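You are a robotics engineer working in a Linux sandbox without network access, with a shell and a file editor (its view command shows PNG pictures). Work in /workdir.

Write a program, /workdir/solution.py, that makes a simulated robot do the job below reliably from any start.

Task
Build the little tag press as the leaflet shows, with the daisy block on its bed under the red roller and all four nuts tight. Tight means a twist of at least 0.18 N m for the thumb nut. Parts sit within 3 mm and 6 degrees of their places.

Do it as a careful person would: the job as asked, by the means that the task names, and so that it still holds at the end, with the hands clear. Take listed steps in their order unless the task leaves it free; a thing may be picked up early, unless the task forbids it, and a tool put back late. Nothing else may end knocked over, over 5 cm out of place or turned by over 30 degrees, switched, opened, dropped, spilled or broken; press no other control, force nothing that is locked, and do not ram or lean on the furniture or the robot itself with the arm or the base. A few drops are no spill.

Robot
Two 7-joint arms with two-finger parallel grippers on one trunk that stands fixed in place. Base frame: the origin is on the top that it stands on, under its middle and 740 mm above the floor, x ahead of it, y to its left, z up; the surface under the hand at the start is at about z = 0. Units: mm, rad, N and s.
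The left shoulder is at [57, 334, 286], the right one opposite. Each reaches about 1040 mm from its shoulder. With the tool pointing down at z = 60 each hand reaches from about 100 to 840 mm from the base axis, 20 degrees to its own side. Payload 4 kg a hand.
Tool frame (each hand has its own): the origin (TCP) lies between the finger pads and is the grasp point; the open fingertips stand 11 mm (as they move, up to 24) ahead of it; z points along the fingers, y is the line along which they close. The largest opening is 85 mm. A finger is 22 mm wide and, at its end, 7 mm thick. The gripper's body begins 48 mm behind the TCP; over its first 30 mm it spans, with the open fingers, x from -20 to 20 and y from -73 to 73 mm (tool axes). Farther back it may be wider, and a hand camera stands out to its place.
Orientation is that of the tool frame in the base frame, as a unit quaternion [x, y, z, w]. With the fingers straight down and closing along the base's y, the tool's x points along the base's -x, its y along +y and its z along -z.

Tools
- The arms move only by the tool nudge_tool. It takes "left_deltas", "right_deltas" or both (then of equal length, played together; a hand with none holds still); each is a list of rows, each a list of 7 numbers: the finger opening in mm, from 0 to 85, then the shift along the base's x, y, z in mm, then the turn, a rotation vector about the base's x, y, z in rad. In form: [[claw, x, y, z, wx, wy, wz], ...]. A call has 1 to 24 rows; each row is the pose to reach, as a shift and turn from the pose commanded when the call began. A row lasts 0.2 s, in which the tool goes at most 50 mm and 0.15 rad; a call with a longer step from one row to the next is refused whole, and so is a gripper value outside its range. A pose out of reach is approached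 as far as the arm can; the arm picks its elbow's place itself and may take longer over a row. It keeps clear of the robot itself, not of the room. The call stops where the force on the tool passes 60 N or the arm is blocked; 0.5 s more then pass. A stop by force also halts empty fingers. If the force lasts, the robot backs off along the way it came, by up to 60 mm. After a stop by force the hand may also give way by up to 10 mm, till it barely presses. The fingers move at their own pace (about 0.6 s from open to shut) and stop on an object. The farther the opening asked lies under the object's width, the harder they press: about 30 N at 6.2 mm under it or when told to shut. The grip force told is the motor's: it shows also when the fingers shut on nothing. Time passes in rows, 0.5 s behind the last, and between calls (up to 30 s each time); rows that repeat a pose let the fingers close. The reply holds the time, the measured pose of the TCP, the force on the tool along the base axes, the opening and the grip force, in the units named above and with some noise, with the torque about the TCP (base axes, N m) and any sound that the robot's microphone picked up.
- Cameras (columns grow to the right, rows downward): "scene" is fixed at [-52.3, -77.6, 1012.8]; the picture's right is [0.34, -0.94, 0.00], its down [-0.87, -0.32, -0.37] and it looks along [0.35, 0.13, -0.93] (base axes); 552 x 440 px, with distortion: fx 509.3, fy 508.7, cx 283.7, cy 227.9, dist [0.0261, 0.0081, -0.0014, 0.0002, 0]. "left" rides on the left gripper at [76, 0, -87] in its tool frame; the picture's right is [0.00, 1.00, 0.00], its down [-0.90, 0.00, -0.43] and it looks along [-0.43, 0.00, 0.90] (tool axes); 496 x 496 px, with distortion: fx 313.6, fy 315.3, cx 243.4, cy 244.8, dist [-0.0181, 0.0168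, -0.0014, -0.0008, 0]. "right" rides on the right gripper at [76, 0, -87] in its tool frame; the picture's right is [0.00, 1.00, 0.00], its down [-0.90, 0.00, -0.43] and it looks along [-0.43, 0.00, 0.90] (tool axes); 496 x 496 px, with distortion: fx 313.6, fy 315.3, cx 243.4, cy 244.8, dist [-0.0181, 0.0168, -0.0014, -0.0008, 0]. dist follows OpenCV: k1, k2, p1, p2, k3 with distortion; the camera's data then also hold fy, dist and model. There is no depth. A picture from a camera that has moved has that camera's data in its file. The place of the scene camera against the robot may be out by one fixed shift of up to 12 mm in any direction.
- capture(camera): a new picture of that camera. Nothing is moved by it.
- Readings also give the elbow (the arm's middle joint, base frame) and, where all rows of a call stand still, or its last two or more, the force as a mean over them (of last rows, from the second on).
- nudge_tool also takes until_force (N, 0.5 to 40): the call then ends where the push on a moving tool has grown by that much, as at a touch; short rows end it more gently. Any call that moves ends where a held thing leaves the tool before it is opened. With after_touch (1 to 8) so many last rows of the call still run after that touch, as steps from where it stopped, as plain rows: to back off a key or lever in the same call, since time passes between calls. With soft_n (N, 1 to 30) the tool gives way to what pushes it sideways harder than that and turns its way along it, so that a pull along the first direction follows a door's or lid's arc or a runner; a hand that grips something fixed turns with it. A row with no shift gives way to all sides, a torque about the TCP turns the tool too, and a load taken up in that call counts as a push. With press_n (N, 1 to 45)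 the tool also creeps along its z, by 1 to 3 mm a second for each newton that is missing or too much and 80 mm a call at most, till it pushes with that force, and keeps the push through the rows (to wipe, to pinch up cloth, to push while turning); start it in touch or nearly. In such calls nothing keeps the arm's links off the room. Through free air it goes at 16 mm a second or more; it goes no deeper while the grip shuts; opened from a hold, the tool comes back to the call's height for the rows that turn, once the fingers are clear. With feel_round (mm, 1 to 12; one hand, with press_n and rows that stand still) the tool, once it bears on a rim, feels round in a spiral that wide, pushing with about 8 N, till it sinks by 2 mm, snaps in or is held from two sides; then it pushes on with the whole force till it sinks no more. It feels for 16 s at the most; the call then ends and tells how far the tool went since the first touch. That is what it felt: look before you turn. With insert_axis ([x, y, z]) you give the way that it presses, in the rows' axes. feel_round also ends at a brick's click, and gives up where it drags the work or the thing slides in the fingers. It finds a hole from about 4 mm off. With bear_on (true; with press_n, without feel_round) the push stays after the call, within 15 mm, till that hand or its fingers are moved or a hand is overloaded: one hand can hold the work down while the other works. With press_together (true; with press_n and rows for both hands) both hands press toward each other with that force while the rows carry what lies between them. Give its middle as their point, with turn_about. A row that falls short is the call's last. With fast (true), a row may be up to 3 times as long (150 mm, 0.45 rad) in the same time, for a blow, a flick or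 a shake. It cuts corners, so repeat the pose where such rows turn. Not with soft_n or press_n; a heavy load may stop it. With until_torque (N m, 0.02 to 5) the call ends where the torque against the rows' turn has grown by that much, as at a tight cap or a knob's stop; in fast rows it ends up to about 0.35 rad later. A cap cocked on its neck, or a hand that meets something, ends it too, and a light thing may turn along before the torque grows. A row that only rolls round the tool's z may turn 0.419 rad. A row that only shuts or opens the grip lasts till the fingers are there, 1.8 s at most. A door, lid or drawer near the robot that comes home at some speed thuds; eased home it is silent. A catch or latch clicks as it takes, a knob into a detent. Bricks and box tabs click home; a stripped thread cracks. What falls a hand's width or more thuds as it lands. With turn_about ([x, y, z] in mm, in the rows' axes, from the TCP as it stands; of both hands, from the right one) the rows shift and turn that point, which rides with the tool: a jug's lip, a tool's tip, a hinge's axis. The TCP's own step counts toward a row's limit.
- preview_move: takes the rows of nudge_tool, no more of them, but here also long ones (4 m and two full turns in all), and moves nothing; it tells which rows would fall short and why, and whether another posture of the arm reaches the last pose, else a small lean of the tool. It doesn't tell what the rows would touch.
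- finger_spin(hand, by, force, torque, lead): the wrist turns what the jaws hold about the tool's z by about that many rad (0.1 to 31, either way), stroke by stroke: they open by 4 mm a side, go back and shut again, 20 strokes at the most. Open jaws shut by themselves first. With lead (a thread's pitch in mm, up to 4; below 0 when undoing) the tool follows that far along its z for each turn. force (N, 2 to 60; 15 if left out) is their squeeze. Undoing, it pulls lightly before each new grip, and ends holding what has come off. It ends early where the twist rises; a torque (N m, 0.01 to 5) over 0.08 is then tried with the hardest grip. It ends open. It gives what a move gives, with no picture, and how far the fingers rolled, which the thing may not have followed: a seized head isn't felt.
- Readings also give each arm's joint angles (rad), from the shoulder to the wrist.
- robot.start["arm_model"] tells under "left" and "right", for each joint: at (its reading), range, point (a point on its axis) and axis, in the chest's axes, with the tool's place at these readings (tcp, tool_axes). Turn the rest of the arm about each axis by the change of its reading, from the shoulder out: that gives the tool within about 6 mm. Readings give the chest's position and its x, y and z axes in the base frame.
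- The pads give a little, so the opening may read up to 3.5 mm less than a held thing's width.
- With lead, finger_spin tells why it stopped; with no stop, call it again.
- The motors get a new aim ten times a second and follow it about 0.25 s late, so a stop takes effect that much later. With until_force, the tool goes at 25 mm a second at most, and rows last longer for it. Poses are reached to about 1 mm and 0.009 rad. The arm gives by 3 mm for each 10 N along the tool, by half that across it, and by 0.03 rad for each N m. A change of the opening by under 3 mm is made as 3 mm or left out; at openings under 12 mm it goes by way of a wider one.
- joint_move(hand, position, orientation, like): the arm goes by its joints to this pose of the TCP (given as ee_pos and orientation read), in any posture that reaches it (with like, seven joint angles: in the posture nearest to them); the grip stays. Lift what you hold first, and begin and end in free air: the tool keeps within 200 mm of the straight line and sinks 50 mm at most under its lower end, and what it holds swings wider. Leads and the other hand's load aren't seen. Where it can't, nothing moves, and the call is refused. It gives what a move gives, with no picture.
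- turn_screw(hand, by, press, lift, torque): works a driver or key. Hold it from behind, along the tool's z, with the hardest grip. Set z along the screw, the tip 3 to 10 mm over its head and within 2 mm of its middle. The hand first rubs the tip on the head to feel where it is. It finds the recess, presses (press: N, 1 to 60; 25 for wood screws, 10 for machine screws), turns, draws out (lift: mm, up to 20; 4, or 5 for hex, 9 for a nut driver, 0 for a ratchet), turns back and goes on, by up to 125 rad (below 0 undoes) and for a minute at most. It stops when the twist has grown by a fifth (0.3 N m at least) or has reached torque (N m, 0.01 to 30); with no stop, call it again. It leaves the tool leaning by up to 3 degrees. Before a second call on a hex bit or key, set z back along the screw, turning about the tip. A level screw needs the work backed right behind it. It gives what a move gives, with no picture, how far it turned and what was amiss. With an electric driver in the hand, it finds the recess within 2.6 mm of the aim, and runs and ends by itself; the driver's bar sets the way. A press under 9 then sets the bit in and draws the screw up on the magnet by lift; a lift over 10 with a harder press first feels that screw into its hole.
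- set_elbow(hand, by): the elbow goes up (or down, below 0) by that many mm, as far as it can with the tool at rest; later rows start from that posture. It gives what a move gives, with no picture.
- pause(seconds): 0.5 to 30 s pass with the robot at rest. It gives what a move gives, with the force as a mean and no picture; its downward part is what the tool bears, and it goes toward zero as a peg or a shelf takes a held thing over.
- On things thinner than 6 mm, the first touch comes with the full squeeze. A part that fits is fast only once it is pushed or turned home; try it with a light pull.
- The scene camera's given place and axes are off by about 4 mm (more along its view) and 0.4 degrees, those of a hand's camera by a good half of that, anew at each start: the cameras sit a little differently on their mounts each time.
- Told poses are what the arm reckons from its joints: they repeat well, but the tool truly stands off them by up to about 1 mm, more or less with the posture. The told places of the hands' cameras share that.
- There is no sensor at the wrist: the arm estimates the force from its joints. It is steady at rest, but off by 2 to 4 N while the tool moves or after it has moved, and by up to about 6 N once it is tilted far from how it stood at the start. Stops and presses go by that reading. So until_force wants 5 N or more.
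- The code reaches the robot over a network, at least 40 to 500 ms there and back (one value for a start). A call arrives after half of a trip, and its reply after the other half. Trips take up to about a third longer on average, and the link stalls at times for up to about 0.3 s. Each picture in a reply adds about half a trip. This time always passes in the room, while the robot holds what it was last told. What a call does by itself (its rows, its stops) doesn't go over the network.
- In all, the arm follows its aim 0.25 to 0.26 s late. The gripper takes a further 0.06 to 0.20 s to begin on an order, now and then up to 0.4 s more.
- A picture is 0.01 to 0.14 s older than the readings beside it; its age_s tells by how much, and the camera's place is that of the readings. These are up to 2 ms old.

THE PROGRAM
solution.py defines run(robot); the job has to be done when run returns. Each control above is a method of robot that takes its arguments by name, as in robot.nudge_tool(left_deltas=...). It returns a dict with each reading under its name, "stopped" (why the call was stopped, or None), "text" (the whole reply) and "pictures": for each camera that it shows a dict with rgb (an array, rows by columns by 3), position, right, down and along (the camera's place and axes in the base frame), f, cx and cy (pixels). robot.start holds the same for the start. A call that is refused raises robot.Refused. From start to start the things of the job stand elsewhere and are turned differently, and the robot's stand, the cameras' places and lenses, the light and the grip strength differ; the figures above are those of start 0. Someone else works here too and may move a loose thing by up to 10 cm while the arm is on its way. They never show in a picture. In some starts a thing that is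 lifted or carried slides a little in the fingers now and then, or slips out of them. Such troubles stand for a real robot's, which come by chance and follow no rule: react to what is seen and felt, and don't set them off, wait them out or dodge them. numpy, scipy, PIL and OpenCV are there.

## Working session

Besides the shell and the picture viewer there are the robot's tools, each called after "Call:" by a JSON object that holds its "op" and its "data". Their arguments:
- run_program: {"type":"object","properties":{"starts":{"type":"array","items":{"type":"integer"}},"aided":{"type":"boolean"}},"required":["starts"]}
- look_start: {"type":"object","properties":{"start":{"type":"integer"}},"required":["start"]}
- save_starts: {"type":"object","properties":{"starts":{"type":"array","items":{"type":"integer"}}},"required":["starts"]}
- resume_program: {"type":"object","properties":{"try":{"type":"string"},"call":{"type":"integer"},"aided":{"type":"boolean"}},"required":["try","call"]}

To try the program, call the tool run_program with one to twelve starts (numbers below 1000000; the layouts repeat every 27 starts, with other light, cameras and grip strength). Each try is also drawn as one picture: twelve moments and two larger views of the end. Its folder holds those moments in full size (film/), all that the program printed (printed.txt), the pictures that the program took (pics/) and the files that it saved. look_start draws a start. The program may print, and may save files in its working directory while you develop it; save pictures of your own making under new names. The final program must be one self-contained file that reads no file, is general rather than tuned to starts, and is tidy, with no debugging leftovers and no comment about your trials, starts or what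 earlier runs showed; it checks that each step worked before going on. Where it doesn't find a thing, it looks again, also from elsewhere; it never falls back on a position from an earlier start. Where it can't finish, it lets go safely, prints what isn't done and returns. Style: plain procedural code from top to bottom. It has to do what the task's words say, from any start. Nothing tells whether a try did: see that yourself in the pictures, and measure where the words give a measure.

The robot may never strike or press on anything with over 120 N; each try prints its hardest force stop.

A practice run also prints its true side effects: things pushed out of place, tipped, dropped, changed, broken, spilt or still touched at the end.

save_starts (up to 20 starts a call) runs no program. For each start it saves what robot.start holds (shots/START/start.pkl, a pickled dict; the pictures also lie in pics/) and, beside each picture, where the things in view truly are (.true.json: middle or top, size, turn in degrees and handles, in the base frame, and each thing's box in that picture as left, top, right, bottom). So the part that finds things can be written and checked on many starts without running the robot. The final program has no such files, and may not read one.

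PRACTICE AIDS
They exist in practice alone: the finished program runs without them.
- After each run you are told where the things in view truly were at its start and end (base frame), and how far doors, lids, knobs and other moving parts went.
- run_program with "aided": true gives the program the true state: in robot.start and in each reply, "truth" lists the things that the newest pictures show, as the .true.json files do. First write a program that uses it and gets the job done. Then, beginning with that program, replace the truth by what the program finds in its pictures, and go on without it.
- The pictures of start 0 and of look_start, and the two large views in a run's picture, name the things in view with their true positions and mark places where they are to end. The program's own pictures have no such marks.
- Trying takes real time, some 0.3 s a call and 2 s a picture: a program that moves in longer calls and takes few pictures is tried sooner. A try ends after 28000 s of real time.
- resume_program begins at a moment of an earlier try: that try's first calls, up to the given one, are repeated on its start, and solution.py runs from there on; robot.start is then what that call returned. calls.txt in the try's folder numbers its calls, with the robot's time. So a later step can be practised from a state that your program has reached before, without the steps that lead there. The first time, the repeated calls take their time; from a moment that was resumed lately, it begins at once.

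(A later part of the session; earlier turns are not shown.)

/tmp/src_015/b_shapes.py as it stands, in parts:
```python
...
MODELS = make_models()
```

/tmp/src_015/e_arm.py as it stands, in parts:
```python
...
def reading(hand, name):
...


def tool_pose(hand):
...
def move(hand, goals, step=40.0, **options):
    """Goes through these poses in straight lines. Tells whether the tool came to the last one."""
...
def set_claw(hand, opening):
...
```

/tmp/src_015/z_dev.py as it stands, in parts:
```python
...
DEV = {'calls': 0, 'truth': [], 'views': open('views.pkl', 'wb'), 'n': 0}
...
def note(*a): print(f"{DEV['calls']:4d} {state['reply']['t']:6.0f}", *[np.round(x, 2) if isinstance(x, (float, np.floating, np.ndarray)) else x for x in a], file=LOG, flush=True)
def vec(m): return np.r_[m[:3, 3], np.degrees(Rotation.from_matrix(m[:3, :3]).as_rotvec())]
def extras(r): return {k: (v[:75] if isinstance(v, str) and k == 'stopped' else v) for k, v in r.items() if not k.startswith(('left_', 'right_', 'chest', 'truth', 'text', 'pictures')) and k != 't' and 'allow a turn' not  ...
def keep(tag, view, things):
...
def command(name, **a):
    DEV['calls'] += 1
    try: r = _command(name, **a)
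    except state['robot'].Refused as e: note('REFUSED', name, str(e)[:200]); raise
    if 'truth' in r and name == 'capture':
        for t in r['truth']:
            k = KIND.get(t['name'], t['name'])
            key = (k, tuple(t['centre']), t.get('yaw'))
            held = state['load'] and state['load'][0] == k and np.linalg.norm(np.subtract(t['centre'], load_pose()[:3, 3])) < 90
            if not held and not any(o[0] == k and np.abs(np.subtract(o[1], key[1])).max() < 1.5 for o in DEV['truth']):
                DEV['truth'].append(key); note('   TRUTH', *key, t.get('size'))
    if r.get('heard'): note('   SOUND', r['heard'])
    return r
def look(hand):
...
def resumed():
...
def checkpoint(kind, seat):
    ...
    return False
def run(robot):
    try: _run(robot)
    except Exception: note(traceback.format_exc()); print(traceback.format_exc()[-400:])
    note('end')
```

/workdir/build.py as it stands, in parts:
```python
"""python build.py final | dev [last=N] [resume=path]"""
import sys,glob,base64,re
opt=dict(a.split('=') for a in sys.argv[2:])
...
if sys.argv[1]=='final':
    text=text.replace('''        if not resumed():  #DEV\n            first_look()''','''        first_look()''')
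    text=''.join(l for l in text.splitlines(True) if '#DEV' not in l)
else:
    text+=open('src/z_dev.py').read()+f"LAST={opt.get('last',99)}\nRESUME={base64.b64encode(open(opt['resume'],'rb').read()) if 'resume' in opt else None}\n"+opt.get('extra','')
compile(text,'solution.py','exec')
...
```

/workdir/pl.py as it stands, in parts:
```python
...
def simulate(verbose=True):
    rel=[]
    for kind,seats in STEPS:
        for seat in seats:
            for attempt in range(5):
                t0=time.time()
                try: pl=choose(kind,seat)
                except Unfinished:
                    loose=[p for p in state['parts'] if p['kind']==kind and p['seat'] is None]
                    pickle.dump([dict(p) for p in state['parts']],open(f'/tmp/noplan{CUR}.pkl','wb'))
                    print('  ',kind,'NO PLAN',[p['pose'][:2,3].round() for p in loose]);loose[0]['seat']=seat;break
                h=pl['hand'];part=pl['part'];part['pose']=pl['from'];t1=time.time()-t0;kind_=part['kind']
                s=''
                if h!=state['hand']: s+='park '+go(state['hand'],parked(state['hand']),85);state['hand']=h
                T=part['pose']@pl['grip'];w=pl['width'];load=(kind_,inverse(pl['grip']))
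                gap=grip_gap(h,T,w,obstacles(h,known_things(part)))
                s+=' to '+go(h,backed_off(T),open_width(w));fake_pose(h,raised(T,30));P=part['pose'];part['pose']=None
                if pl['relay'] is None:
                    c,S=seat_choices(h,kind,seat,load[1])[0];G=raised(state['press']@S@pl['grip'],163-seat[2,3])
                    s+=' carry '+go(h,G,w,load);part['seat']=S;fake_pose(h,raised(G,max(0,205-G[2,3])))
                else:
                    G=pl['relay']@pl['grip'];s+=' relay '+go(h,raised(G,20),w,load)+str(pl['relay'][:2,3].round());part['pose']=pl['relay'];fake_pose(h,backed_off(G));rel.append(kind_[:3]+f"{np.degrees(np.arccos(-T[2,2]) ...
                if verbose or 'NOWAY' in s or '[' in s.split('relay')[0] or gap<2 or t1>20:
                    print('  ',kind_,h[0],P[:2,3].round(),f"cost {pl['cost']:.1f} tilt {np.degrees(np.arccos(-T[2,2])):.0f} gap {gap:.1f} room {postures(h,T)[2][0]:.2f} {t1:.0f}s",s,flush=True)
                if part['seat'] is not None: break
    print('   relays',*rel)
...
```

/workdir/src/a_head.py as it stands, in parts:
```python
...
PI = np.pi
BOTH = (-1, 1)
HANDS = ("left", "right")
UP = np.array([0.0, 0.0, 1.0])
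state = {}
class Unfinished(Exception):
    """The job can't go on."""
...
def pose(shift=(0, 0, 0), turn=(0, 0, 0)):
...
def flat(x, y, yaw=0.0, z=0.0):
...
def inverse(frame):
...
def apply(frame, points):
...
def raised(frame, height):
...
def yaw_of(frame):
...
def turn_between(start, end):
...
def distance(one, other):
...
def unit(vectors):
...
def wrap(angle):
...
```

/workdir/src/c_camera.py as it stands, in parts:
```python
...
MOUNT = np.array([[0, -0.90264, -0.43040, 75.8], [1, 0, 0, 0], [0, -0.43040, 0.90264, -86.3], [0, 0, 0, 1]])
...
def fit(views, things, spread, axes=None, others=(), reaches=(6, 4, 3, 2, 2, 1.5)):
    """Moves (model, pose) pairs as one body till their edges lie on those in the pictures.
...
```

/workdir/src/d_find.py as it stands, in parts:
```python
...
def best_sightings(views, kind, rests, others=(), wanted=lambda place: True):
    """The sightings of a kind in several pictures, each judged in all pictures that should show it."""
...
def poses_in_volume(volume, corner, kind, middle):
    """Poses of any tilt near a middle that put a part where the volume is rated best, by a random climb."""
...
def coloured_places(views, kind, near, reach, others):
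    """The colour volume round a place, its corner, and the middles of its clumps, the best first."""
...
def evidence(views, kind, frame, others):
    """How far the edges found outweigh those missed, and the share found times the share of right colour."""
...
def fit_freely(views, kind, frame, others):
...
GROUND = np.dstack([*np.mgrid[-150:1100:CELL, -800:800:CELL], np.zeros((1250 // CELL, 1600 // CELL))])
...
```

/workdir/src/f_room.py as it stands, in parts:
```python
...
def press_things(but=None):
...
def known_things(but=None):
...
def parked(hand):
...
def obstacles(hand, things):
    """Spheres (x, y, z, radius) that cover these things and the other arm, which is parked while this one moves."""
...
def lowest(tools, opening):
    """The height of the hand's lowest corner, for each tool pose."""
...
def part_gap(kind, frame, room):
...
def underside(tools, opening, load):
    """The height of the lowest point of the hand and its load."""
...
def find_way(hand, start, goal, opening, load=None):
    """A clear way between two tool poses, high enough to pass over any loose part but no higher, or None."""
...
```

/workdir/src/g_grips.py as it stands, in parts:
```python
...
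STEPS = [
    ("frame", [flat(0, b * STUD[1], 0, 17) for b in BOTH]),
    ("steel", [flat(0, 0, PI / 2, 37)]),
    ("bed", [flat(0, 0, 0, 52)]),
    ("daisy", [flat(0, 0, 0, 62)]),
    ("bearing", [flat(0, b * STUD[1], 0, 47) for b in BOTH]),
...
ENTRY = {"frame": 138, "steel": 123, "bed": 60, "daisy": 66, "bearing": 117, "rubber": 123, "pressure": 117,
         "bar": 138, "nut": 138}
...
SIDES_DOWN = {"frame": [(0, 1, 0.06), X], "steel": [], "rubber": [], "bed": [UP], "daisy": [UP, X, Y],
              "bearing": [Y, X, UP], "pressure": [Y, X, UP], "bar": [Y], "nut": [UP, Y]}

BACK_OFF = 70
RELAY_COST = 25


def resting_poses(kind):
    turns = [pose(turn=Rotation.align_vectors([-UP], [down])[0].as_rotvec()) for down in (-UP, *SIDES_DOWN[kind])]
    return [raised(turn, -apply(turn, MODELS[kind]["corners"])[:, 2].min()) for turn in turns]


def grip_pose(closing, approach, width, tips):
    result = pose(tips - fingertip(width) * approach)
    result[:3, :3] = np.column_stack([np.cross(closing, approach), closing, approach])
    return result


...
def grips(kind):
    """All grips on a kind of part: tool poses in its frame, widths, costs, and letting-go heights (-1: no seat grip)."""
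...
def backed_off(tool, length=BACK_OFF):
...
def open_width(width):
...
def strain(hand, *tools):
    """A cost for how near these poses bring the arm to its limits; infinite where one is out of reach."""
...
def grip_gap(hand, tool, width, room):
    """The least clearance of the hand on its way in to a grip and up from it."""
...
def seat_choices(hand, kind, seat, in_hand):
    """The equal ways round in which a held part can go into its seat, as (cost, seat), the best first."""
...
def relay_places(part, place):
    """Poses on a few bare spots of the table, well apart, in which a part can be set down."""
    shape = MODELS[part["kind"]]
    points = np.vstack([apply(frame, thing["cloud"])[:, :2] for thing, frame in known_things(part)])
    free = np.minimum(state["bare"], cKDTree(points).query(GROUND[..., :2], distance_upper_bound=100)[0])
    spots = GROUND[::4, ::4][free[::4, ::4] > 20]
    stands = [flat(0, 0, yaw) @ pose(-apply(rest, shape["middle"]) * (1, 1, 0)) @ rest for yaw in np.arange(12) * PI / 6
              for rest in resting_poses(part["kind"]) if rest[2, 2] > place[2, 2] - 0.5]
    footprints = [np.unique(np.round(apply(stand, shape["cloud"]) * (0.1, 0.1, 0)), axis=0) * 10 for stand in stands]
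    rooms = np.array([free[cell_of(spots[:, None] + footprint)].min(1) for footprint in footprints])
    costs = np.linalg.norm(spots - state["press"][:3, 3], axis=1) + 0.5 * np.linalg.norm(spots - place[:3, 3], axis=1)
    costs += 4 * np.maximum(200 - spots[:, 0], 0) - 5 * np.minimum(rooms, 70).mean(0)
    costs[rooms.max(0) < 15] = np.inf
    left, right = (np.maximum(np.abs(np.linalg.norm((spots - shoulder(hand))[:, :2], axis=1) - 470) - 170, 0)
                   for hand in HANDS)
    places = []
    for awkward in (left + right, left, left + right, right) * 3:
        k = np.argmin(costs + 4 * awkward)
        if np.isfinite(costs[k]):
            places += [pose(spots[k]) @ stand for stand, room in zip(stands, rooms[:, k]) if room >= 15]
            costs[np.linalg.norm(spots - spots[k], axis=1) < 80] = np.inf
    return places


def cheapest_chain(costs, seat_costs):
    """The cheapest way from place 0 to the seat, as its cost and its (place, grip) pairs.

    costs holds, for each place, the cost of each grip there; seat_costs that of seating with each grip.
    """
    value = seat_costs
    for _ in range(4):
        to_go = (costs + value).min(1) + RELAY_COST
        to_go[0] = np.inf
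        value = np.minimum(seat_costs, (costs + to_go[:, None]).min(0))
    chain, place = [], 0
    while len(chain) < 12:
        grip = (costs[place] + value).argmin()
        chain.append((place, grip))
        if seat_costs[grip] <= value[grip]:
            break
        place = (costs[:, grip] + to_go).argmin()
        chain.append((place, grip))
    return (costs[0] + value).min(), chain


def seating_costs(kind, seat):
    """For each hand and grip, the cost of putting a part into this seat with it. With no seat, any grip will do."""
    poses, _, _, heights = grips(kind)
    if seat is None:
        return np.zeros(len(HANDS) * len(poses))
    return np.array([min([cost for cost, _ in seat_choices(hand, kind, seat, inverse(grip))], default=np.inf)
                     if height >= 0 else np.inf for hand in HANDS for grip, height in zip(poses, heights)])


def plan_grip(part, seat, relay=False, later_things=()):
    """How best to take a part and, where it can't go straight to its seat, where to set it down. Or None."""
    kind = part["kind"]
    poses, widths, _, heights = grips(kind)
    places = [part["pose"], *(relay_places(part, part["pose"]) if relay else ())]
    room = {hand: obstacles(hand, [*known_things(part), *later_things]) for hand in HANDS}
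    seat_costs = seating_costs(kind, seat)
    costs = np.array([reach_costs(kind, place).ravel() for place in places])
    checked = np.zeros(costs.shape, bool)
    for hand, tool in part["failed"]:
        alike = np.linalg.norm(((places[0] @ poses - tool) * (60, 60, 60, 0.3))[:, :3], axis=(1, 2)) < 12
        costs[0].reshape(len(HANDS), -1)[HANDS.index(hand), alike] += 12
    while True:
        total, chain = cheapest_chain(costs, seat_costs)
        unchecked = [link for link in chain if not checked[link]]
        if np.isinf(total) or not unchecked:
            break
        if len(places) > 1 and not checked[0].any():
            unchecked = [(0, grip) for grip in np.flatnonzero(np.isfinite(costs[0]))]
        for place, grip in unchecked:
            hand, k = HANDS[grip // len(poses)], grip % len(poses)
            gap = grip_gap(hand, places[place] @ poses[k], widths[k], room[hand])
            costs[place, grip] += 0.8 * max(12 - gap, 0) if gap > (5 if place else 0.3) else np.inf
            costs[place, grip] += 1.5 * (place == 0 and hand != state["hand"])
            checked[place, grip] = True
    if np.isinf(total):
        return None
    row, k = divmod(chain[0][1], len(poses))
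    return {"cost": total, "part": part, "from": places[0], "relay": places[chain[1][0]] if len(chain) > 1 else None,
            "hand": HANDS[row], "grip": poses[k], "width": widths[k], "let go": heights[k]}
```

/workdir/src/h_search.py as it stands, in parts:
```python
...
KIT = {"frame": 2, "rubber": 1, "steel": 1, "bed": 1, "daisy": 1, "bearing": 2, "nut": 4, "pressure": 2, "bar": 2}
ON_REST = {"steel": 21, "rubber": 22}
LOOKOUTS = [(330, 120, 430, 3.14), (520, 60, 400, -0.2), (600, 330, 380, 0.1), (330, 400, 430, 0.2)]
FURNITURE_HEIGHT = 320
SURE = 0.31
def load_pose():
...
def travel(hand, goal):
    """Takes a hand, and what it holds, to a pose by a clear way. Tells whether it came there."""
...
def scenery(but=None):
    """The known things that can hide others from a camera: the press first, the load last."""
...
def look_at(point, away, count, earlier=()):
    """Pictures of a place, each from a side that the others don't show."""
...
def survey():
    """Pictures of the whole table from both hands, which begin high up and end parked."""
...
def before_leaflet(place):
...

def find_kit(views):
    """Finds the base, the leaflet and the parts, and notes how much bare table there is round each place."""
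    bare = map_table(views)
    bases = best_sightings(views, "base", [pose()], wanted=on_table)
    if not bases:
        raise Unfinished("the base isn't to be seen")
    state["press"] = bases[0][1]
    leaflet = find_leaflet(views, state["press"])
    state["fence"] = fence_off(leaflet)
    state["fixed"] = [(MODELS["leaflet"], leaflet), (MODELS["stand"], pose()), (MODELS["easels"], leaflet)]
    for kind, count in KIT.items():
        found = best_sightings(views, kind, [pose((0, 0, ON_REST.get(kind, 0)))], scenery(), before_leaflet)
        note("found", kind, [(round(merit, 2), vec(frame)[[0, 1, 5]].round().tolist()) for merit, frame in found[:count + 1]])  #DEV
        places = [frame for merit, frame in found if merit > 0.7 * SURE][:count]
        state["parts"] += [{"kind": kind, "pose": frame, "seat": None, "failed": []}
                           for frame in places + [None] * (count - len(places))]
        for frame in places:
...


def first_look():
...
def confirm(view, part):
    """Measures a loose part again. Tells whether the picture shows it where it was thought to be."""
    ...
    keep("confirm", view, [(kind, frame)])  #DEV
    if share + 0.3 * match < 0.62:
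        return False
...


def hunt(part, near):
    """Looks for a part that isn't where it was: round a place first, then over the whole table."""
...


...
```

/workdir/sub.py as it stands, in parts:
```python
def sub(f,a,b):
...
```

```bash
cd /workdir && python - <<'EOF'
from sub import sub
sub('g_','if rest[2, 2] > place[2, 2] - 0.5]','if rest[2, 2] > place[2, 2] - 0.97]')
s=open('src/g_grips.py').read()
a=s.index('def cheapest_chain');b=s.index('def seating_costs')
s=s[:a]+'''def cheapest_chain(costs, seat_costs, direct):
    """The cheapest way from place 0 to the seat, as its cost and its (place, grip) pairs.

    costs holds, for each place, the cost of each grip there; seat_costs that of seating with each grip.
    Unless direct, the part is set down at least once.
    """
    value = seat_costs
    for _ in range(4):
        to_go = (costs + value).min(1) + RELAY_COST
        to_go[0] = np.inf
        by_table = (costs + to_go[:, None]).min(0)
        value = np.minimum(seat_costs, by_table)
    totals = costs[0] + (value if direct else by_table)
    chain = [(0, totals.argmin())]
    while len(chain) < 12:
        grip = chain[-1][1]
        if seat_costs[grip] <= by_table[grip] and (direct or len(chain) > 1):
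            break
        place = (costs[:, grip] + to_go).argmin()
        chain += [(place, grip), (place, (costs[place] + value).argmin())]
    return totals.min(), chain


def finished_press():
    return [(MODELS[kind], state["press"] @ seat) for kind, seats in STEPS for seat in seats]


'''+s[b:]
open('src/g_grips.py','w').write(s)
sub('g_','def plan_grip(part, seat, relay=False, later_things=()):','def plan_grip(part, seat, relay=False, direct=True, in_the_way=()):')
sub('g_','''    room = {hand: obstacles(hand, [*known_things(part), *later_things]) for hand in HANDS}
''','''    rooms = [{hand: obstacles(hand, [*known_things(part), *more]) for hand in HANDS} for more in (in_the_way, finished_press())]
''')
sub('g_','cheapest_chain(costs, seat_costs)\n','cheapest_chain(costs, seat_costs, direct)\n')
sub('g_','widths[k], room[hand])','widths[k], rooms[min(place, 1)][hand])')
sub('g_','''def grip_pose(closing''','''def brought_to_rest(kind, frame):
    """A fitted pose without the spin that a round part can't show, and exactly at rest where it nearly is."""
    shape, turn = MODELS[kind], frame[:3, :3]
    if kind in ON_REST:
        side = unit(np.cross(UP, turn[:, 0]))
        turn = np.column_stack([turn[:, 0], side, np.cross(turn[:, 0], side)])
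    elif kind == "nut":
        side = unit(np.cross(UP, turn[:, 2] + 1e-6 * X))
        turn = np.column_stack([side, np.cross(turn[:, 2], side), turn[:, 2]])
    frame = pose(apply(frame, shape["middle"]), Rotation.from_matrix(turn).as_rotvec()) @ pose(-shape["middle"])
    for rest, a in itertools.product(resting_poses(kind, True), BOTH):
        tilt = np.cross(turn @ (rest[2, :3] * (a, a, 1)), UP)
        level = turn[2] @ (rest[2, :3] * (a, a, 1)) > np.cos(min(0.14, 3 / shape["radius"]))
        middle, height = apply(frame, shape["middle"]), apply(rest, shape["middle"])[2]
        if level and abs(middle[2] - height) < 3:
            return pose((*middle[:2], height), tilt) @ pose(-middle) @ frame
    return frame


def stands_upright(part):
    """Whether a part stands as it is to sit in the press, on the table or the rollers' rest."""
    heights = [rest[2, 3] for rest in resting_poses(part["kind"], True) if rest[2, 2] > 0.99]
    return part["pose"][2, 2] > 0.9999 and min(abs(part["pose"][2, 3] - height) for height in heights) < 0.3


def grip_pose(closing''')
sub('g_','''def resting_poses(kind):
    turns = [pose(turn=Rotation.align_vectors([-UP], [down])[0].as_rotvec()) for down in (-UP, *SIDES_DOWN[kind])]
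    return [raised(turn, -apply(turn, MODELS[kind]["corners"])[:, 2].min()) for turn in turns]
''','''def resting_poses(kind, or_on_rest=False):
    turns = [pose(turn=Rotation.align_vectors([-UP], [down])[0].as_rotvec()) for down in (-UP, *SIDES_DOWN[kind])]
    rests = [raised(turn, -apply(turn, MODELS[kind]["corners"])[:, 2].min()) for turn in turns]
    return rests + [pose(ON_REST[kind] * UP)] if or_on_rest and kind in ON_REST else rests
''')
sub('g_','''BACK_OFF = 70
''','''# The height of a roller's axis on the wooden rest.
ON_REST = {"steel": 21, "rubber": 21.7}

BACK_OFF = 70
''')
sub('h_','''ON_REST = {"steel": 21, "rubber": 22}
''','')
sub('h_','''    find_kit(views)
''','''    find_kit(views)
    if not measure_press(look_at(state["press"][:3, 3], 280, 1)):
        find_press()
''')
s=open('src/h_search.py').read()
a=s.index('def hunt(');
s=s[:a].replace('if share + 0.3 * match < 0.62:','if share + 0.3 * match < 0.52:')+'''def things_near(point, reach):
    return [(shape, frame) for shape, frame in known_things()
            if shape is not MODELS["easels"] and np.linalg.norm(apply(frame, shape["cloud"]) - point, axis=1).min() < reach]


def identify(views, kind, place, guesses):
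    """The pose of a part that these close pictures show near a place, lying in any way, or None."""
    others, middle = things_near(place, 170), MODELS[kind]["middle"]
    resting = best_sightings(views, kind, resting_poses(kind, True), scenery(), lambda spot: np.linalg.norm(spot - place) < 80)
    guesses = [frame @ pose(middle, flip * X) @ pose(-middle)
               for frame in [*guesses, *(frame for _, frame in resting[:3])] for flip in (0, PI)]
    volume, corner, clumps = coloured_places(views, kind, place, 112, others)
    for clump in sorted(clumps[:4], key=lambda clump: np.linalg.norm(clump - place))[:2]:
        guesses += poses_in_volume(volume, corner, kind, clump)
    twins = [apply(frame, middle) for shape, frame in others if shape is MODELS[kind]]
    frames = [brought_to_rest(kind, fit_freely(views, kind, frame, others)) for frame in guesses]
    rated = [(*evidence(views, kind, frame, others), frame) for frame in frames
             if all(np.linalg.norm(apply(frame, middle) - twin) > 12 for twin in twins)]
    rated.sort(key=lambda entry: -entry[0])
    note("identify", kind, len(guesses), [(round(e), round(c, 2), vec(frame).round().tolist()) for e, c, frame in rated[:3]])  #DEV
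    for view in views: keep("identify", view, [(kind, rated[0][2])] if rated else [])  #DEV
    return next((frame for _, certainty, frame in rated if certainty > 0.55), None)


def hunt(part, near=None, guesses=()):
    """Looks for a part that isn't where it was: round a place first, then over the whole table, then on the press."""
    kind, views, checked = part["kind"], [], []
    middle, press = MODELS[kind]["middle"], state["press"][:3, 3]
    part["pose"] = None
    for centre, away in [(near, 300), (near, 420)] * (near is not None) + [(None, 0), (press, 330)]:
        if centre is None:
            state["claw"].update(left=85, right=85)
            views += survey() if travel(state["hand"], parked(state["hand"])) else []
        else:
            views += look_at((*centre[:2], 20), away, 2 if away == 300 else 3, views)
        found = best_sightings(views, kind, resting_poses(kind, True), scenery(), before_leaflet)[:2]
        clumps = [] if centre is None else coloured_places(views, kind, centre, 220, things_near(centre, 330))[2]
        places = [apply(frame, middle) for merit, frame in found if merit > 1.5 * SURE]
        places += [apply(frame, middle) for frame in guesses] + [clump for clump in clumps if before_leaflet(clump)][:2]
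        places += [apply(frame, middle) for merit, frame in found if merit > 0.5 * SURE]
        note("hunt", kind, away, [(round(merit, 2), vec(frame).round().tolist()) for merit, frame in found], np.array(clumps[:3]).tolist())  #DEV
        for place in places:
            if all(np.linalg.norm(place - other) > 35 for other in checked):
                checked.append(place)
                close = look_at(place, 220, 3)
                if np.linalg.norm((place - press)[:2]) < 130:
                    measure_press(close)
                part["pose"] = identify(close, kind, place, guesses) if len(close) > 1 else None
                if part["pose"] is not None:
                    part["failed"] = []
                    return
    raise Unfinished(f"a {NAMES[kind]} can't be found")


def measure_press(views):
    """Measures the press again. Tells whether the pictures show it about where it was thought to be."""
    things, spread = press_things(), (3, 3, 0.1, 1e-4, 1e-4, 0.03)
    others, fits = scenery()[len(things):], []
    for x, y, yaw in itertools.product((0, -4, 4), (0, -4, 4), (0, -0.04, 0.04)):
        start = state["press"] @ flat(x, y, yaw) @ inverse(state["press"])
        motion, share, _ = fit(views, [(shape, start @ frame) for shape, frame in things], spread, others=others)
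        fits.append((share, motion @ start @ state["press"]))
        if share > 0.5:
            break
    share, frame = max(fits, key=lambda entry: entry[0])
    note("press", vec(inverse(state["press"]) @ frame), share, len(fits))  #DEV
    if share > 0.4:
        state["press"] = flat(*frame[:2, 3], yaw_of(frame))
    return share > 0.4


def find_press():
    """Looks for the press where it isn't found in its place."""
    views, old = [], state["press"]
    for _ in range(3):
        views += look_at(old[:3, 3], 400, 1, views)
        for _, frame in best_sightings(views, "base", [pose()], wanted=before_leaflet)[:3]:
            state["press"] = frame if abs(wrap(yaw_of(frame) - yaw_of(old))) < PI / 2 else frame @ flat(0, 0, PI)
            if measure_press(views[-1:]):
                return
        state["press"] = old
    raise Unfinished("the press can't be found")


'''
open('src/h_search.py','w').write(s)
EOF
cat > src/i_work.py <<'EOF'
# ---------------------------------------------------------------- handling the parts

NAMES = {"frame": "side frame", "steel": "steel roller", "bed": "press bed", "daisy": "daisy block",
         "bearing": "bearing block", "rubber": "rubber roller", "pressure": "pressure block", "bar": "bridge bar",
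         "nut": "thumb nut"}
OVER_STUDS = 163
NUT_TWIST = 0.22


def tool_for(place):
    """The tool pose that brings the load to this place."""
    return place @ inverse(state["load"][1])


def fit_load(view, in_hand, spread):
    frame = view["tool"] @ in_hand
    motion, share, _ = fit([view], [(MODELS[state["load"][0]], frame)], spread, view["tool"], scenery()[:-1])
    return share, inverse(view["tool"]) @ motion @ frame


def gauge_load(view):
    """Measures a gripped part while it still stands, and how far from there the camera alone would put it."""
    kind, in_hand = state["load"]
    share, in_hand = fit_load(view, in_hand, (1.5, 0.5, 0.05, 0.01, 0.003, 0.02))
    seen_share, seen = fit_load(view, in_hand, (2, 0.5, 3, 0.01, 0.02, 0.02))
    note("gauge", kind, vec(in_hand @ inverse(state["load"][1])), share, vec(seen @ inverse(in_hand)), seen_share)  #DEV
    keep("gauge", view, [(kind, view["tool"] @ in_hand)])  #DEV
    state["load"] = kind, in_hand
    state["bias"] = seen @ inverse(in_hand) if distance(seen, in_hand) < 5 else pose()


def measure_load(view):
    """Measures how the load sits in the fingers. Tells whether it is seen there, about as it was gripped."""
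    kind, seen = state["load"][0], state["bias"] @ state["load"][1]
    firm = fit_load(view, seen, (0.5, 0.5, 0.05, 0.01, 0.005, 0.02))
    slides = [pose((x, 0, z), turn * Y) for x in (0, -5, 5) for z in (0, 5, 11, 18) for turn in (0, -0.15, 0.15)]
    loose = max((fit_load(view, slide @ seen, (3, 0.5, 3, 0.01, 0.1, 0.02)) for slide in slides[:1 if firm[0] > 0.75 else None]),
                key=lambda entry: entry[0])
    slid = loose[1] @ inverse(firm[1])
    changed = distance(slid, pose()) > 1.5 or np.linalg.norm(turn_between(pose(), slid)) > 0.015
    share, seen = loose if changed and loose[0] > firm[0] + 0.05 else firm
    note("load", kind, vec(firm[1] @ inverse(state["bias"] @ state["load"][1])), firm[0], vec(slid), loose[0], "SLID" * (seen is loose[1]))  #DEV
    keep("load", view, [(kind, view["tool"] @ seen)])  #DEV
    if share < 0.3:
        return False
    state["load"] = kind, inverse(state["bias"]) @ seen
    slid = state["load"][1] @ state["plan"]["grip"]
    return distance(slid, pose()) < 7 and np.linalg.norm(turn_between(pose(), slid)) < 0.15


def lift_out(hand, place):
    """Lifts the load straight up till nothing is round it any more. Tells whether it came free."""
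    kind, start, room = state["load"][0], tool_pose(hand), obstacles(hand, press_things())
    hemmed = [height for height in range(30, 160, 10) if part_gap(kind, raised(place, height), room) < 3]
    if not hemmed:
        return move(hand, [raised(start, 30)], step=10)
    return move(hand, [raised(start, hemmed[-1] + 20)], step=5, until_force=20)


def take(plan):
    """Grips a part as planned and lifts it. Tells whether it is in the fingers."""
    part, hand, grip, width = plan["part"], plan["hand"], plan["grip"], plan["width"]
    planned = plan["from"] @ grip
    state["claw"][hand] = open_width(width)
    if not travel(hand, backed_off(planned)):
        part["failed"].append((hand, planned))
        return False
    part["pose"] = plan["from"]
    if not confirm(look(hand), part):
        hunt(part, part["pose"][:3, 3])
        return False
    place = part["pose"]
    goal = place @ grip
    if distance(goal, planned) > 6 or np.linalg.norm(turn_between(planned, goal)) > 0.15:
        return False
    move(hand, [backed_off(goal, 45), goal], step=5, until_force=10)
    off = inverse(tool_pose(hand)) @ goal
    note("at grip", vec(off), np.array(reading(hand, "ft_force")))  #DEV
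    if distance(off, pose()) < 3 and -4 < set_claw(hand, 0) - width < 3:
        note("gripped", reading(hand, "opening"), reading(hand, "gripper_force"))  #DEV
        in_hand = pose(off[:3, 3] * (1, 0, 1), turn_between(pose(), off) * Y) @ inverse(grip)
        state.update(plan=plan, load=(part["kind"], in_hand))
        part["pose"] = None
        gauge_load(look(hand))
        if lift_out(hand, place):
            return True
        move(hand, [goal], step=5, until_force=10)
    note("bad grip", reading(hand, "opening"))  #DEV
    state["load"] = None
    set_claw(hand, open_width(width))
    move(hand, [backed_off(tool_pose(hand))], step=15)
    failed = [*part["failed"], (hand, goal)]
    hunt(part, place[:3, 3])
    part["failed"] = failed
    return False


def let_go(hand):
    """Opens a little, draws back and opens wider."""
    width, state["load"] = reading(hand, "opening"), None
    set_claw(hand, width + 8)
    move(hand, [backed_off(tool_pose(hand), 18)], step=8)
    state["claw"][hand] = open_width(width)
    move(hand, [backed_off(tool_pose(hand), BACK_OFF - 18)], step=25)


def set_down(hand, part, place):
    """Stands the load on the table. Tells whether it is there."""
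    if not travel(hand, raised(tool_for(place), 20)):
        return False
    measure_load(look(hand))
    goal = raised(tool_for(place), max(0, 0.5 - lowest(tool_for(place), round(reading(hand, "opening")))))
    if move(hand, [raised(goal, 6)], step=5, until_force=10):
        move(hand, [raised(goal, -1)], step=1.5, until_force=6)
    note("set down", vec(inverse(place) @ load_pose()))  #DEV
    if tool_pose(hand)[2, 3] - goal[2, 3] > 5:
        state["bare"] = np.minimum(state["bare"], np.linalg.norm(GROUND - place[:3, 3], axis=2) - 50)
        move(hand, [raised(goal, 40)], step=15)
        return False
    let_go(hand)
    part["pose"], part["failed"] = place, []
    return True


def put_away(hand, part):
    """Frees the hand of its load on a bare place nearby; where there is none, on whatever is under it."""
    room, width = obstacles(hand, known_things()), round(reading(hand, "opening"))
    for attempt in range(5):
        places, here = np.reshape(relay_places(part, load_pose()), (-1, 4, 4)), tool_pose(hand)
        tools = tool_for(places)
        costs = 10 * tools[:, 2, 2] - 8 * places[:, 2, 2] + np.maximum(0, -lowest(tools, width))
        costs += [distance(here, tool) / 30 + 2 * np.linalg.norm(turn_between(here, tool)) for tool in tools]
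        costs += strain(hand, tools, backed_off(tools), raised(tools, 40)) if len(tools) else 0
        clear = (places[k] for k in np.argsort(costs) if np.isfinite(costs[k]) and grip_gap(hand, tools[k], width, room) > 3)
        if any(set_down(hand, part, place) for place in itertools.islice(clear, attempt, attempt + 1)):
            return
    height = underside(tool_pose(hand), width, state["load"])
    move(hand, [raised(tool_pose(hand), -height - 2)], step=5, until_force=8)
    place = load_pose()
    let_go(hand)
    hunt(part, place[:3, 3])


def hover(hand, seat, height):
    """Holds the load that high over its seat and measures both. Tells whether all is as it should be."""
    move(hand, [raised(tool_for(state["press"] @ seat), height)], step=5, until_force=14)
    view = look(hand)
    shown = measure_load(view) and measure_press([view])
    note("hover", vec(inverse(state["press"] @ seat) @ load_pose()))  #DEV
    return shown


def insert(hand, kind, seat):
    """Lowers the load into its seat. Tells whether it got all the way down."""
    entry, stop = ENTRY[kind] - seat[2, 3], state["plan"]["let go"]
    stages = [(entry + 3, 3, 10), (max(entry - 8, stop + 2), 2, 7)] + [(stop + 8, 5, 10)] * int(entry > stop + 17)
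    stages.append((stop if stop and kind != "nut" else stop - 3, 1.5, 6))
    down = seat[2, 3] + stop + np.clip(entry - stop - 2.5, 2, 3.5)
    for aside in (0, 0, 1.2, -1.2):
        if not (hover(hand, seat, entry + 16) and hover(hand, seat, entry + 9)):
            break
        goal = tool_for(state["press"] @ seat) @ pose((aside, 0, 0))
        all(move(hand, [raised(goal, height)], step=step, until_force=force) for height, step, force in stages)
        if down < load_pose()[2, 3] < down + 20:
            measure_load(look(hand))
        note("down", vec(inverse(state["press"] @ seat) @ load_pose()), np.array(reading(hand, "ft_force")))  #DEV
        if load_pose()[2, 3] < down:
            return True
        move(hand, [raised(tool_pose(hand), ENTRY[kind] + 16 - load_pose()[2, 3])], step=8)
    move(hand, [raised(tool_pose(hand), max(0, OVER_STUDS - load_pose()[2, 3]))], step=10)
    return False


def bring(hand, kind, seat):
    """Carries the load to a place high over its seat. Returns the seat, turned as suits the arm, or None."""
    for _ in range(3):
        choices = seat_choices(hand, kind, seat, state["load"][1])
        if not choices:
            return None
        seat = choices[0][1]
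        if not travel(hand, raised(tool_for(state["press"] @ seat), OVER_STUDS - seat[2, 3])):
            return None
        view, expected = look(hand), state["press"]
        if not measure_load(view):
            return None
        if not measure_press([view]):
            find_press()
        elif distance(expected, state["press"]) < 8:
            return seat
    return None


def look_down_at(hand, part, seat):
    """Rises over the press and measures a part near its seat. Returns its pose, or None where it isn't seen there."""
    move(hand, [raised(tool_pose(hand), max(0, 205 - tool_pose(hand)[2, 3]))])
    view, kind = look(hand), part["kind"]
    measure_press([view])
    fits = []
    for height in (0, 5) if kind == "nut" else (0,):
        place = raised(state["press"] @ seat, height)
        spread = (1, 1, 1, 0.02, 0.02, 1e-4 if kind == "nut" else 0.02)
        motion, share, count = fit([view], [(MODELS[kind], place)], spread, place, scenery(part))
        fits.append((share * min(1, count / 25), motion @ place))
    share, frame = max(fits, key=lambda entry: entry[0])
    note("in seat", kind, vec(inverse(state["press"] @ seat) @ frame), share)  #DEV
    keep("seat", view, [(kind, frame)])  #DEV
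    return frame if share > 0.5 else None


def lies_in(part, seat):
    """Whether a part's measured pose is that of this seat, either way round. A nut may still be up on its thread."""
    if part["pose"] is None:
        return False
    off, kind = inverse(state["press"] @ seat) @ part["pose"], part["kind"]
    axes = [2] if kind == "nut" else [0] if kind in ON_REST else [0, 2]
    in_line = all(abs(off[axis, axis]) > np.cos(0.1 if kind == "nut" else 0.06) for axis in axes)
    upright = off[2, 2] > 0 or kind in ("bar", *ON_REST)
    shift = apply(off, MODELS[kind]["middle"]) - MODELS[kind]["middle"]
    return in_line and upright and np.linalg.norm(shift[:2]) < 2 and -3 < shift[2] < (8 if kind == "nut" else 2.6)


def build_in(hand, part, seat):
    """Leaves the load in its seat, and measures where it then lies."""
    seat = bring(hand, part["kind"], seat)
    if seat is not None and insert(hand, part["kind"], seat):
        let_go(hand)
        part["pose"] = look_down_at(hand, part, seat)
        if not lies_in(part, seat):
            hunt(part, (state["press"] @ seat)[:3, 3], [state["press"] @ seat])


def carry_out(plan, seat):
    """Takes a part and brings it to the seat or to the place that the plan names. Finds it again if it falls."""
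    part, hand = plan["part"], plan["hand"]
    note("== plan", part["kind"], hand, plan["cost"], vec(plan["from"]), vec(plan["grip"]), plan["relay"] is not None and vec(plan["relay"]))  #DEV
    try:
        if take(plan) and measure_load(look(hand)):
            test_drop(plan, seat)  #DEV
            if plan["relay"] is None:
                build_in(hand, part, seat)
            else:
                set_down(hand, part, plan["relay"])
        if state["load"]:
            note("put away")  #DEV
            put_away(hand, part)
    except Slipped:
        near, state["load"] = load_pose()[:3, 3], None
        note("SLIPPED", near, extras(state["reply"]))  #DEV
        set_claw(hand, open_width(plan["width"]))
        move(hand, [backed_off(tool_pose(hand), 50)], step=5, until_force=15)
        place = state["press"] @ seat
        hunt(part, near, [place] * int(np.linalg.norm((near - place[:3, 3])[:2]) < 40))


def loose_parts(kind=None):
    return [part for part in state["parts"] if part["seat"] is None and kind in (None, part["kind"])]


def plan_aside(part):
    """A plan to move a part to a place on the table from where it can be fetched later, or None."""
    return plan_grip(part, dict(STEPS)[part["kind"]][0], relay=True, direct=False)


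def choose(kind, seat):
    """The easiest plan to bring a loose part of this kind nearer to its seat, or to clear the way to one."""
    if all(part["pose"] is None for part in loose_parts(kind)):
        rollers = [part["pose"][:3, 3] for part in loose_parts() if part["kind"] in ON_REST and part["pose"] is not None]
        hunt(loose_parts(kind)[0], rollers[0] if rollers and kind in ON_REST else None)
    found = [part for part in loose_parts(kind) if part["pose"] is not None]
    plans = [plan for part in found if stands_upright(part) and (plan := plan_grip(part, seat))]
    if min((plan["cost"] for plan in plans), default=np.inf) > RELAY_COST:
        plans += [plan for part in found if (plan := plan_grip(part, seat, True, stands_upright(part)))]
    if not plans and kind in ON_REST:
        lying = brought_to_rest(kind, found[0]["pose"])
        for roll in (0.26, -0.26, 0.44, -0.44):
            found[0]["pose"] = lying @ pose(turn=roll * X)
            plans += filter(None, [plan_aside(found[0])])
        found[0]["pose"] = lying
    neighbours = [part for part in loose_parts() if part["pose"] is not None and part is not found[0]]
    for part in sorted(neighbours, key=lambda part: distance(part["pose"], found[0]["pose"])):
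        if not plans and distance(part["pose"], found[0]["pose"]) < 150:
            plans += filter(None, [plan_aside(part)])
    if not plans:
        raise Unfinished(f"no hand can take a {NAMES[kind]}")
    return min(plans, key=lambda plan: plan["cost"])


def clear_round_press():
    """Moves those parts aside that the hands could no longer reach once the press has grown."""
    for part in loose_parts():
        earlier = [(MODELS[kind], state["press"] @ seat) for kind, seats in
                   itertools.takewhile(lambda step: step[0] != part["kind"], STEPS) for seat in seats]
        if part["pose"] is not None and not plan_grip(part, None, in_the_way=earlier) and (plan := plan_aside(part)):
            carry_out(plan, dict(STEPS)[part["kind"]][0])


def install(kind, seat):
    """Puts one part of this kind into this seat. Returns that part."""
    for _ in range(20):
        for part in loose_parts(kind):
            if lies_in(part, seat):
                off = inverse(state["press"]) @ part["pose"]
                part["seat"] = flat(*off[:2, 3], yaw_of(off), seat[2, 3]) if kind == "bed" else seat
                return part
        carry_out(choose(kind, seat), seat)
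    raise Unfinished(f"a {NAMES[kind]} won't go into its place")


def spin_down(hand):
    """Spins the nut between the fingers down and wrings it home. Tells whether it then bears the twist."""
    rolled = 0
    while rolled < 50:
        reply = command("finger_spin", hand=hand, by=31, force=15, torque=NUT_TWIST, lead=1.0)
        note("spin", extras(reply), vec(inverse(state["press"]) @ tool_pose(hand))[:3])  #DEV
        rolled = np.inf if reply["stopped"] else rolled + max(reply.get("fingers rolled", 0), 8)
    nut_yaw(hand)  #DEV
    for _ in range(2):
        set_claw(hand, 0)
        command("nudge_tool", **{hand + "_deltas": [[0, 0, 0, 0, 0, 0, -0.05 * k] for k in range(1, 7)]})
        set_claw(hand, 34)
        command("nudge_tool", **{hand + "_deltas": [[34, 0, 0, 0, 0, 0, 0.1 * k] for k in range(1, 4)]})
        nut_yaw(hand)  #DEV
    reply = command("finger_spin", hand=hand, by=3, force=15, torque=NUT_TWIST)
    note("check", extras(reply))  #DEV
    nut_yaw(hand)  #DEV
    return "torque asked for" in str(reply["stopped"])


def tighten(part):
    """Screws a nut that sits on its stud down till it is tight."""
    grip, seat = grips("nut")[0][0], part["seat"]
    for _ in range(4):
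        choices = [(cost + 5 * (hand != state["hand"]) + np.linalg.norm(turn_between(tool_pose(hand), state["press"] @ turned @ grip)),
                    hand, turned) for hand in HANDS for cost, turned in seat_choices(hand, "nut", seat, inverse(grip))]
        _, hand, turned = min(choices, key=lambda choice: choice[0])
        state["claw"][hand] = 34
        if not travel(hand, raised(state["press"] @ turned @ grip, 55)):
            continue
        place = look_down_at(hand, part, seat)
        if place is not None:
            goal = raised(state["press"] @ turned @ grip, np.clip(place[2, 3] - seat[2, 3], 1, 5))
            tight = move(hand, [raised(goal, 25), goal], step=5, until_force=10) and spin_down(hand)
            place = look_down_at(hand, part, seat)
            if tight and place is not None and place[2, 3] < seat[2, 3] + 2.5:
                return
    raise Unfinished("a thumb nut won't get tight")


def withdraw():
    """Sets down what is still held and parks the working hand."""
    hand = state["hand"]
    with contextlib.suppress(Unfinished, Slipped, state["robot"].Refused):
        if state["load"]:
            put_away(hand, state["plan"]["part"])
    state["load"] = None
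    with contextlib.suppress(Unfinished, state["robot"].Refused):
        travel(state["hand"], parked(state["hand"]))


def run(robot):
    state.update(robot=robot, start=robot.start, reply=robot.start, hand="left", load=None, parts=[], fixed=[],
                 claw={hand: 85.0 for hand in HANDS}, mount={hand: MOUNT for hand in HANDS})
    to_do = [(kind, seat) for kind, seats in STEPS for seat in seats]
    try:
        if not resumed():  #DEV
            first_look()
            clear_round_press()
        while to_do:
            kind, seat = to_do[0]
            if checkpoint(kind, seat): to_do.pop(0); continue  #DEV
            if kind == "daisy":
                seat = raised(next(part["seat"] for part in state["parts"] if part["kind"] == "bed"), 10)
            part = install(kind, seat)
            if kind == "nut":
                tighten(part)
            to_do.pop(0)
        print("The press is built.")
    except (Unfinished, robot.Refused) as reason:
        print(f"Stopped: {reason}. Not done:", ", ".join(NAMES[kind] for kind, _ in to_do))
    if "fence" in state:
        withdraw()


EOF
python - <<'EOF'
s=open('build.py').read().replace("""'''        if not resumed():  #DEV\\n            first_look()''','''        first_look()''')""","""'''        if not resumed():  #DEV\\n            first_look()\\n            clear''','''        first_look()\\n        clear''')""").replace("RESUME={","DROP={opt.get('drop')}\\nRESUME={")
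open('build.py','w').write(s)
s=open('src/z_dev.py').read()
s=s.replace("def run(robot):",'''def nut_yaw(hand):
    if 'truth' in state['start'] or 'truth' in state['robot'].start:
        r = command('capture', camera=hand); here = tool_pose(hand)[:2, 3]
        note('   nut yaw', [t['yaw'] for t in r['truth'] if t['name'] == 'thumb nut' and np.linalg.norm(np.subtract(t['centre'][:2], here)) < 10])
def test_drop(plan, seat):
    """practice only: lets the load fall near the press"""
    if not DROP or plan['relay'] is not None or DEV.get('dropped') == DEV['n']: return
    rng = DEV.setdefault('rng', np.random.default_rng(int(abs(state['robot'].start['right_ee_pos'][0] * 1000 + state['robot'].start['left_ee_pos'][1] * 10))))
    DEV['dropped'] = DEV['n']
    if rng.random() > DROP: return
    hand, kind = plan['hand'], plan['part']['kind']
    seat = seat_choices(hand, kind, seat, state['load'][1])[0][1]
    way = find_way(hand, tool_pose(hand), raised(tool_for(state['press'] @ seat), OVER_STUDS - seat[2, 3]), round(reading(hand, 'opening')), state['load'])
    if not way: return
    near = [k for k, t in enumerate(way) if np.all(np.abs(apply(inverse(state['press']), (t @ state['load'][1])[:3, 3])[:2]) < (135, 105))]
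    k = rng.choice(near); move(hand, way[1:k + 1] or way[:1])
    note('TEST DROP', vec(inverse(state['press']) @ load_pose()))
    load, state['load'] = state['load'], None
    set_claw(hand, open_width(plan['width'])); state['load'] = load
    raise Slipped
def run(robot):''')
s=s.replace("except state['robot'].Refused as e: note('REFUSED', name, str(e)[:200]); raise","except state['robot'].Refused as e: note('REFUSED', name, str(e)[:200]); raise\n    except Slipped: note('   heard', state['reply'].get('heard')); raise")
open('src/z_dev.py','w').write(s)
s=open('pl.py').read()
s=s.replace("    rel=[]\n","""    rel=[]
    def fake(plan,seat): print('   aside',plan['part']['kind'],plan['from'][:2,3].round(),plan['relay'][:2,3].round());plan['part']['pose']=plan['relay']
    import rv;rv.carry_out=fake;clear_round_press()
""").replace("part['pose']=None","part['pose']=None;state['plan']=pl").replace("s+=' carry '+go","state['load']=load;s+=' carry '+go").replace("s+=' relay '+go","state['load']=load;s+=' relay '+go").replace("                if verbose","                state['load']=None\n                if verbose").replace("if part['seat'] is not None: break","if part['seat'] is not None: break")
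open('pl.py','w').write(s)
EOF
export OMP_NUM_THREADS=1 OPENBLAS_NUM_THREADS=1; python build.py final out=/tmp/f.py && python lint.py /tmp/f.py | grep -v unused; (python kit.py 0 1 2 3 4 5 6 7 8 9 10 11 > /tmp/ka.txt 2>&1 & python kit.py 12 13 14 15 16 17 18 19 21 22 24 25 > /tmp/kb.txt 2>&1; wait); tail -n 2 /tmp/ka.txt /tmp/kb.txt | cut -c1-200
```

```text
1892 lines
long: [566, 612, 629, 640, 648, 793, 798, 861, 909, 955, 971, 984, 1114, 1246, 1455, 1461, 1567, 1658, 1783, 1844]
==> /tmp/ka.txt <==
10 fra 0.67/0.00 rub 0.34/0.00 ste 0.35/0.20 bed 0.71/0.00 dai 0.49/0.19 bea 0.65/0.00 nut 0.66/0.00 pre 0.57/0.00 bar 0.59/0.22 [('frame', 4), ('steel', 4), ('pressure', 4), ('bar', 4)] 2078 31
11 fra 0.53/0.00 rub 0.63/0.00 ste 0.31/0.15 bed 0.56/0.00 dai 0.51/0.20 bea 0.58/0.00 nut 0.56/0.00 pre 0.54/0.00 bar 0.40/0.17 [] 2088 34

==> /tmp/kb.txt <==
24 fra 0.40/0.00 rub 0.55/0.00 ste 0.50/0.00 bed 0.60/0.00 dai 0.51/0.18 bea 0.63/0.00 nut 0.59/0.00 pre 0.61/0.00 bar 0.72/0.21 [] 1499 36
25 fra 0.68/0.00 rub 0.33/0.00 ste 0.56/0.00 bed 0.66/0.00 dai 0.46/0.18 bea 0.58/0.00 nut 0.48/0.00 pre 0.55/0.00 bar 0.55/0.00 [('bar', 4)] 1531 32
```

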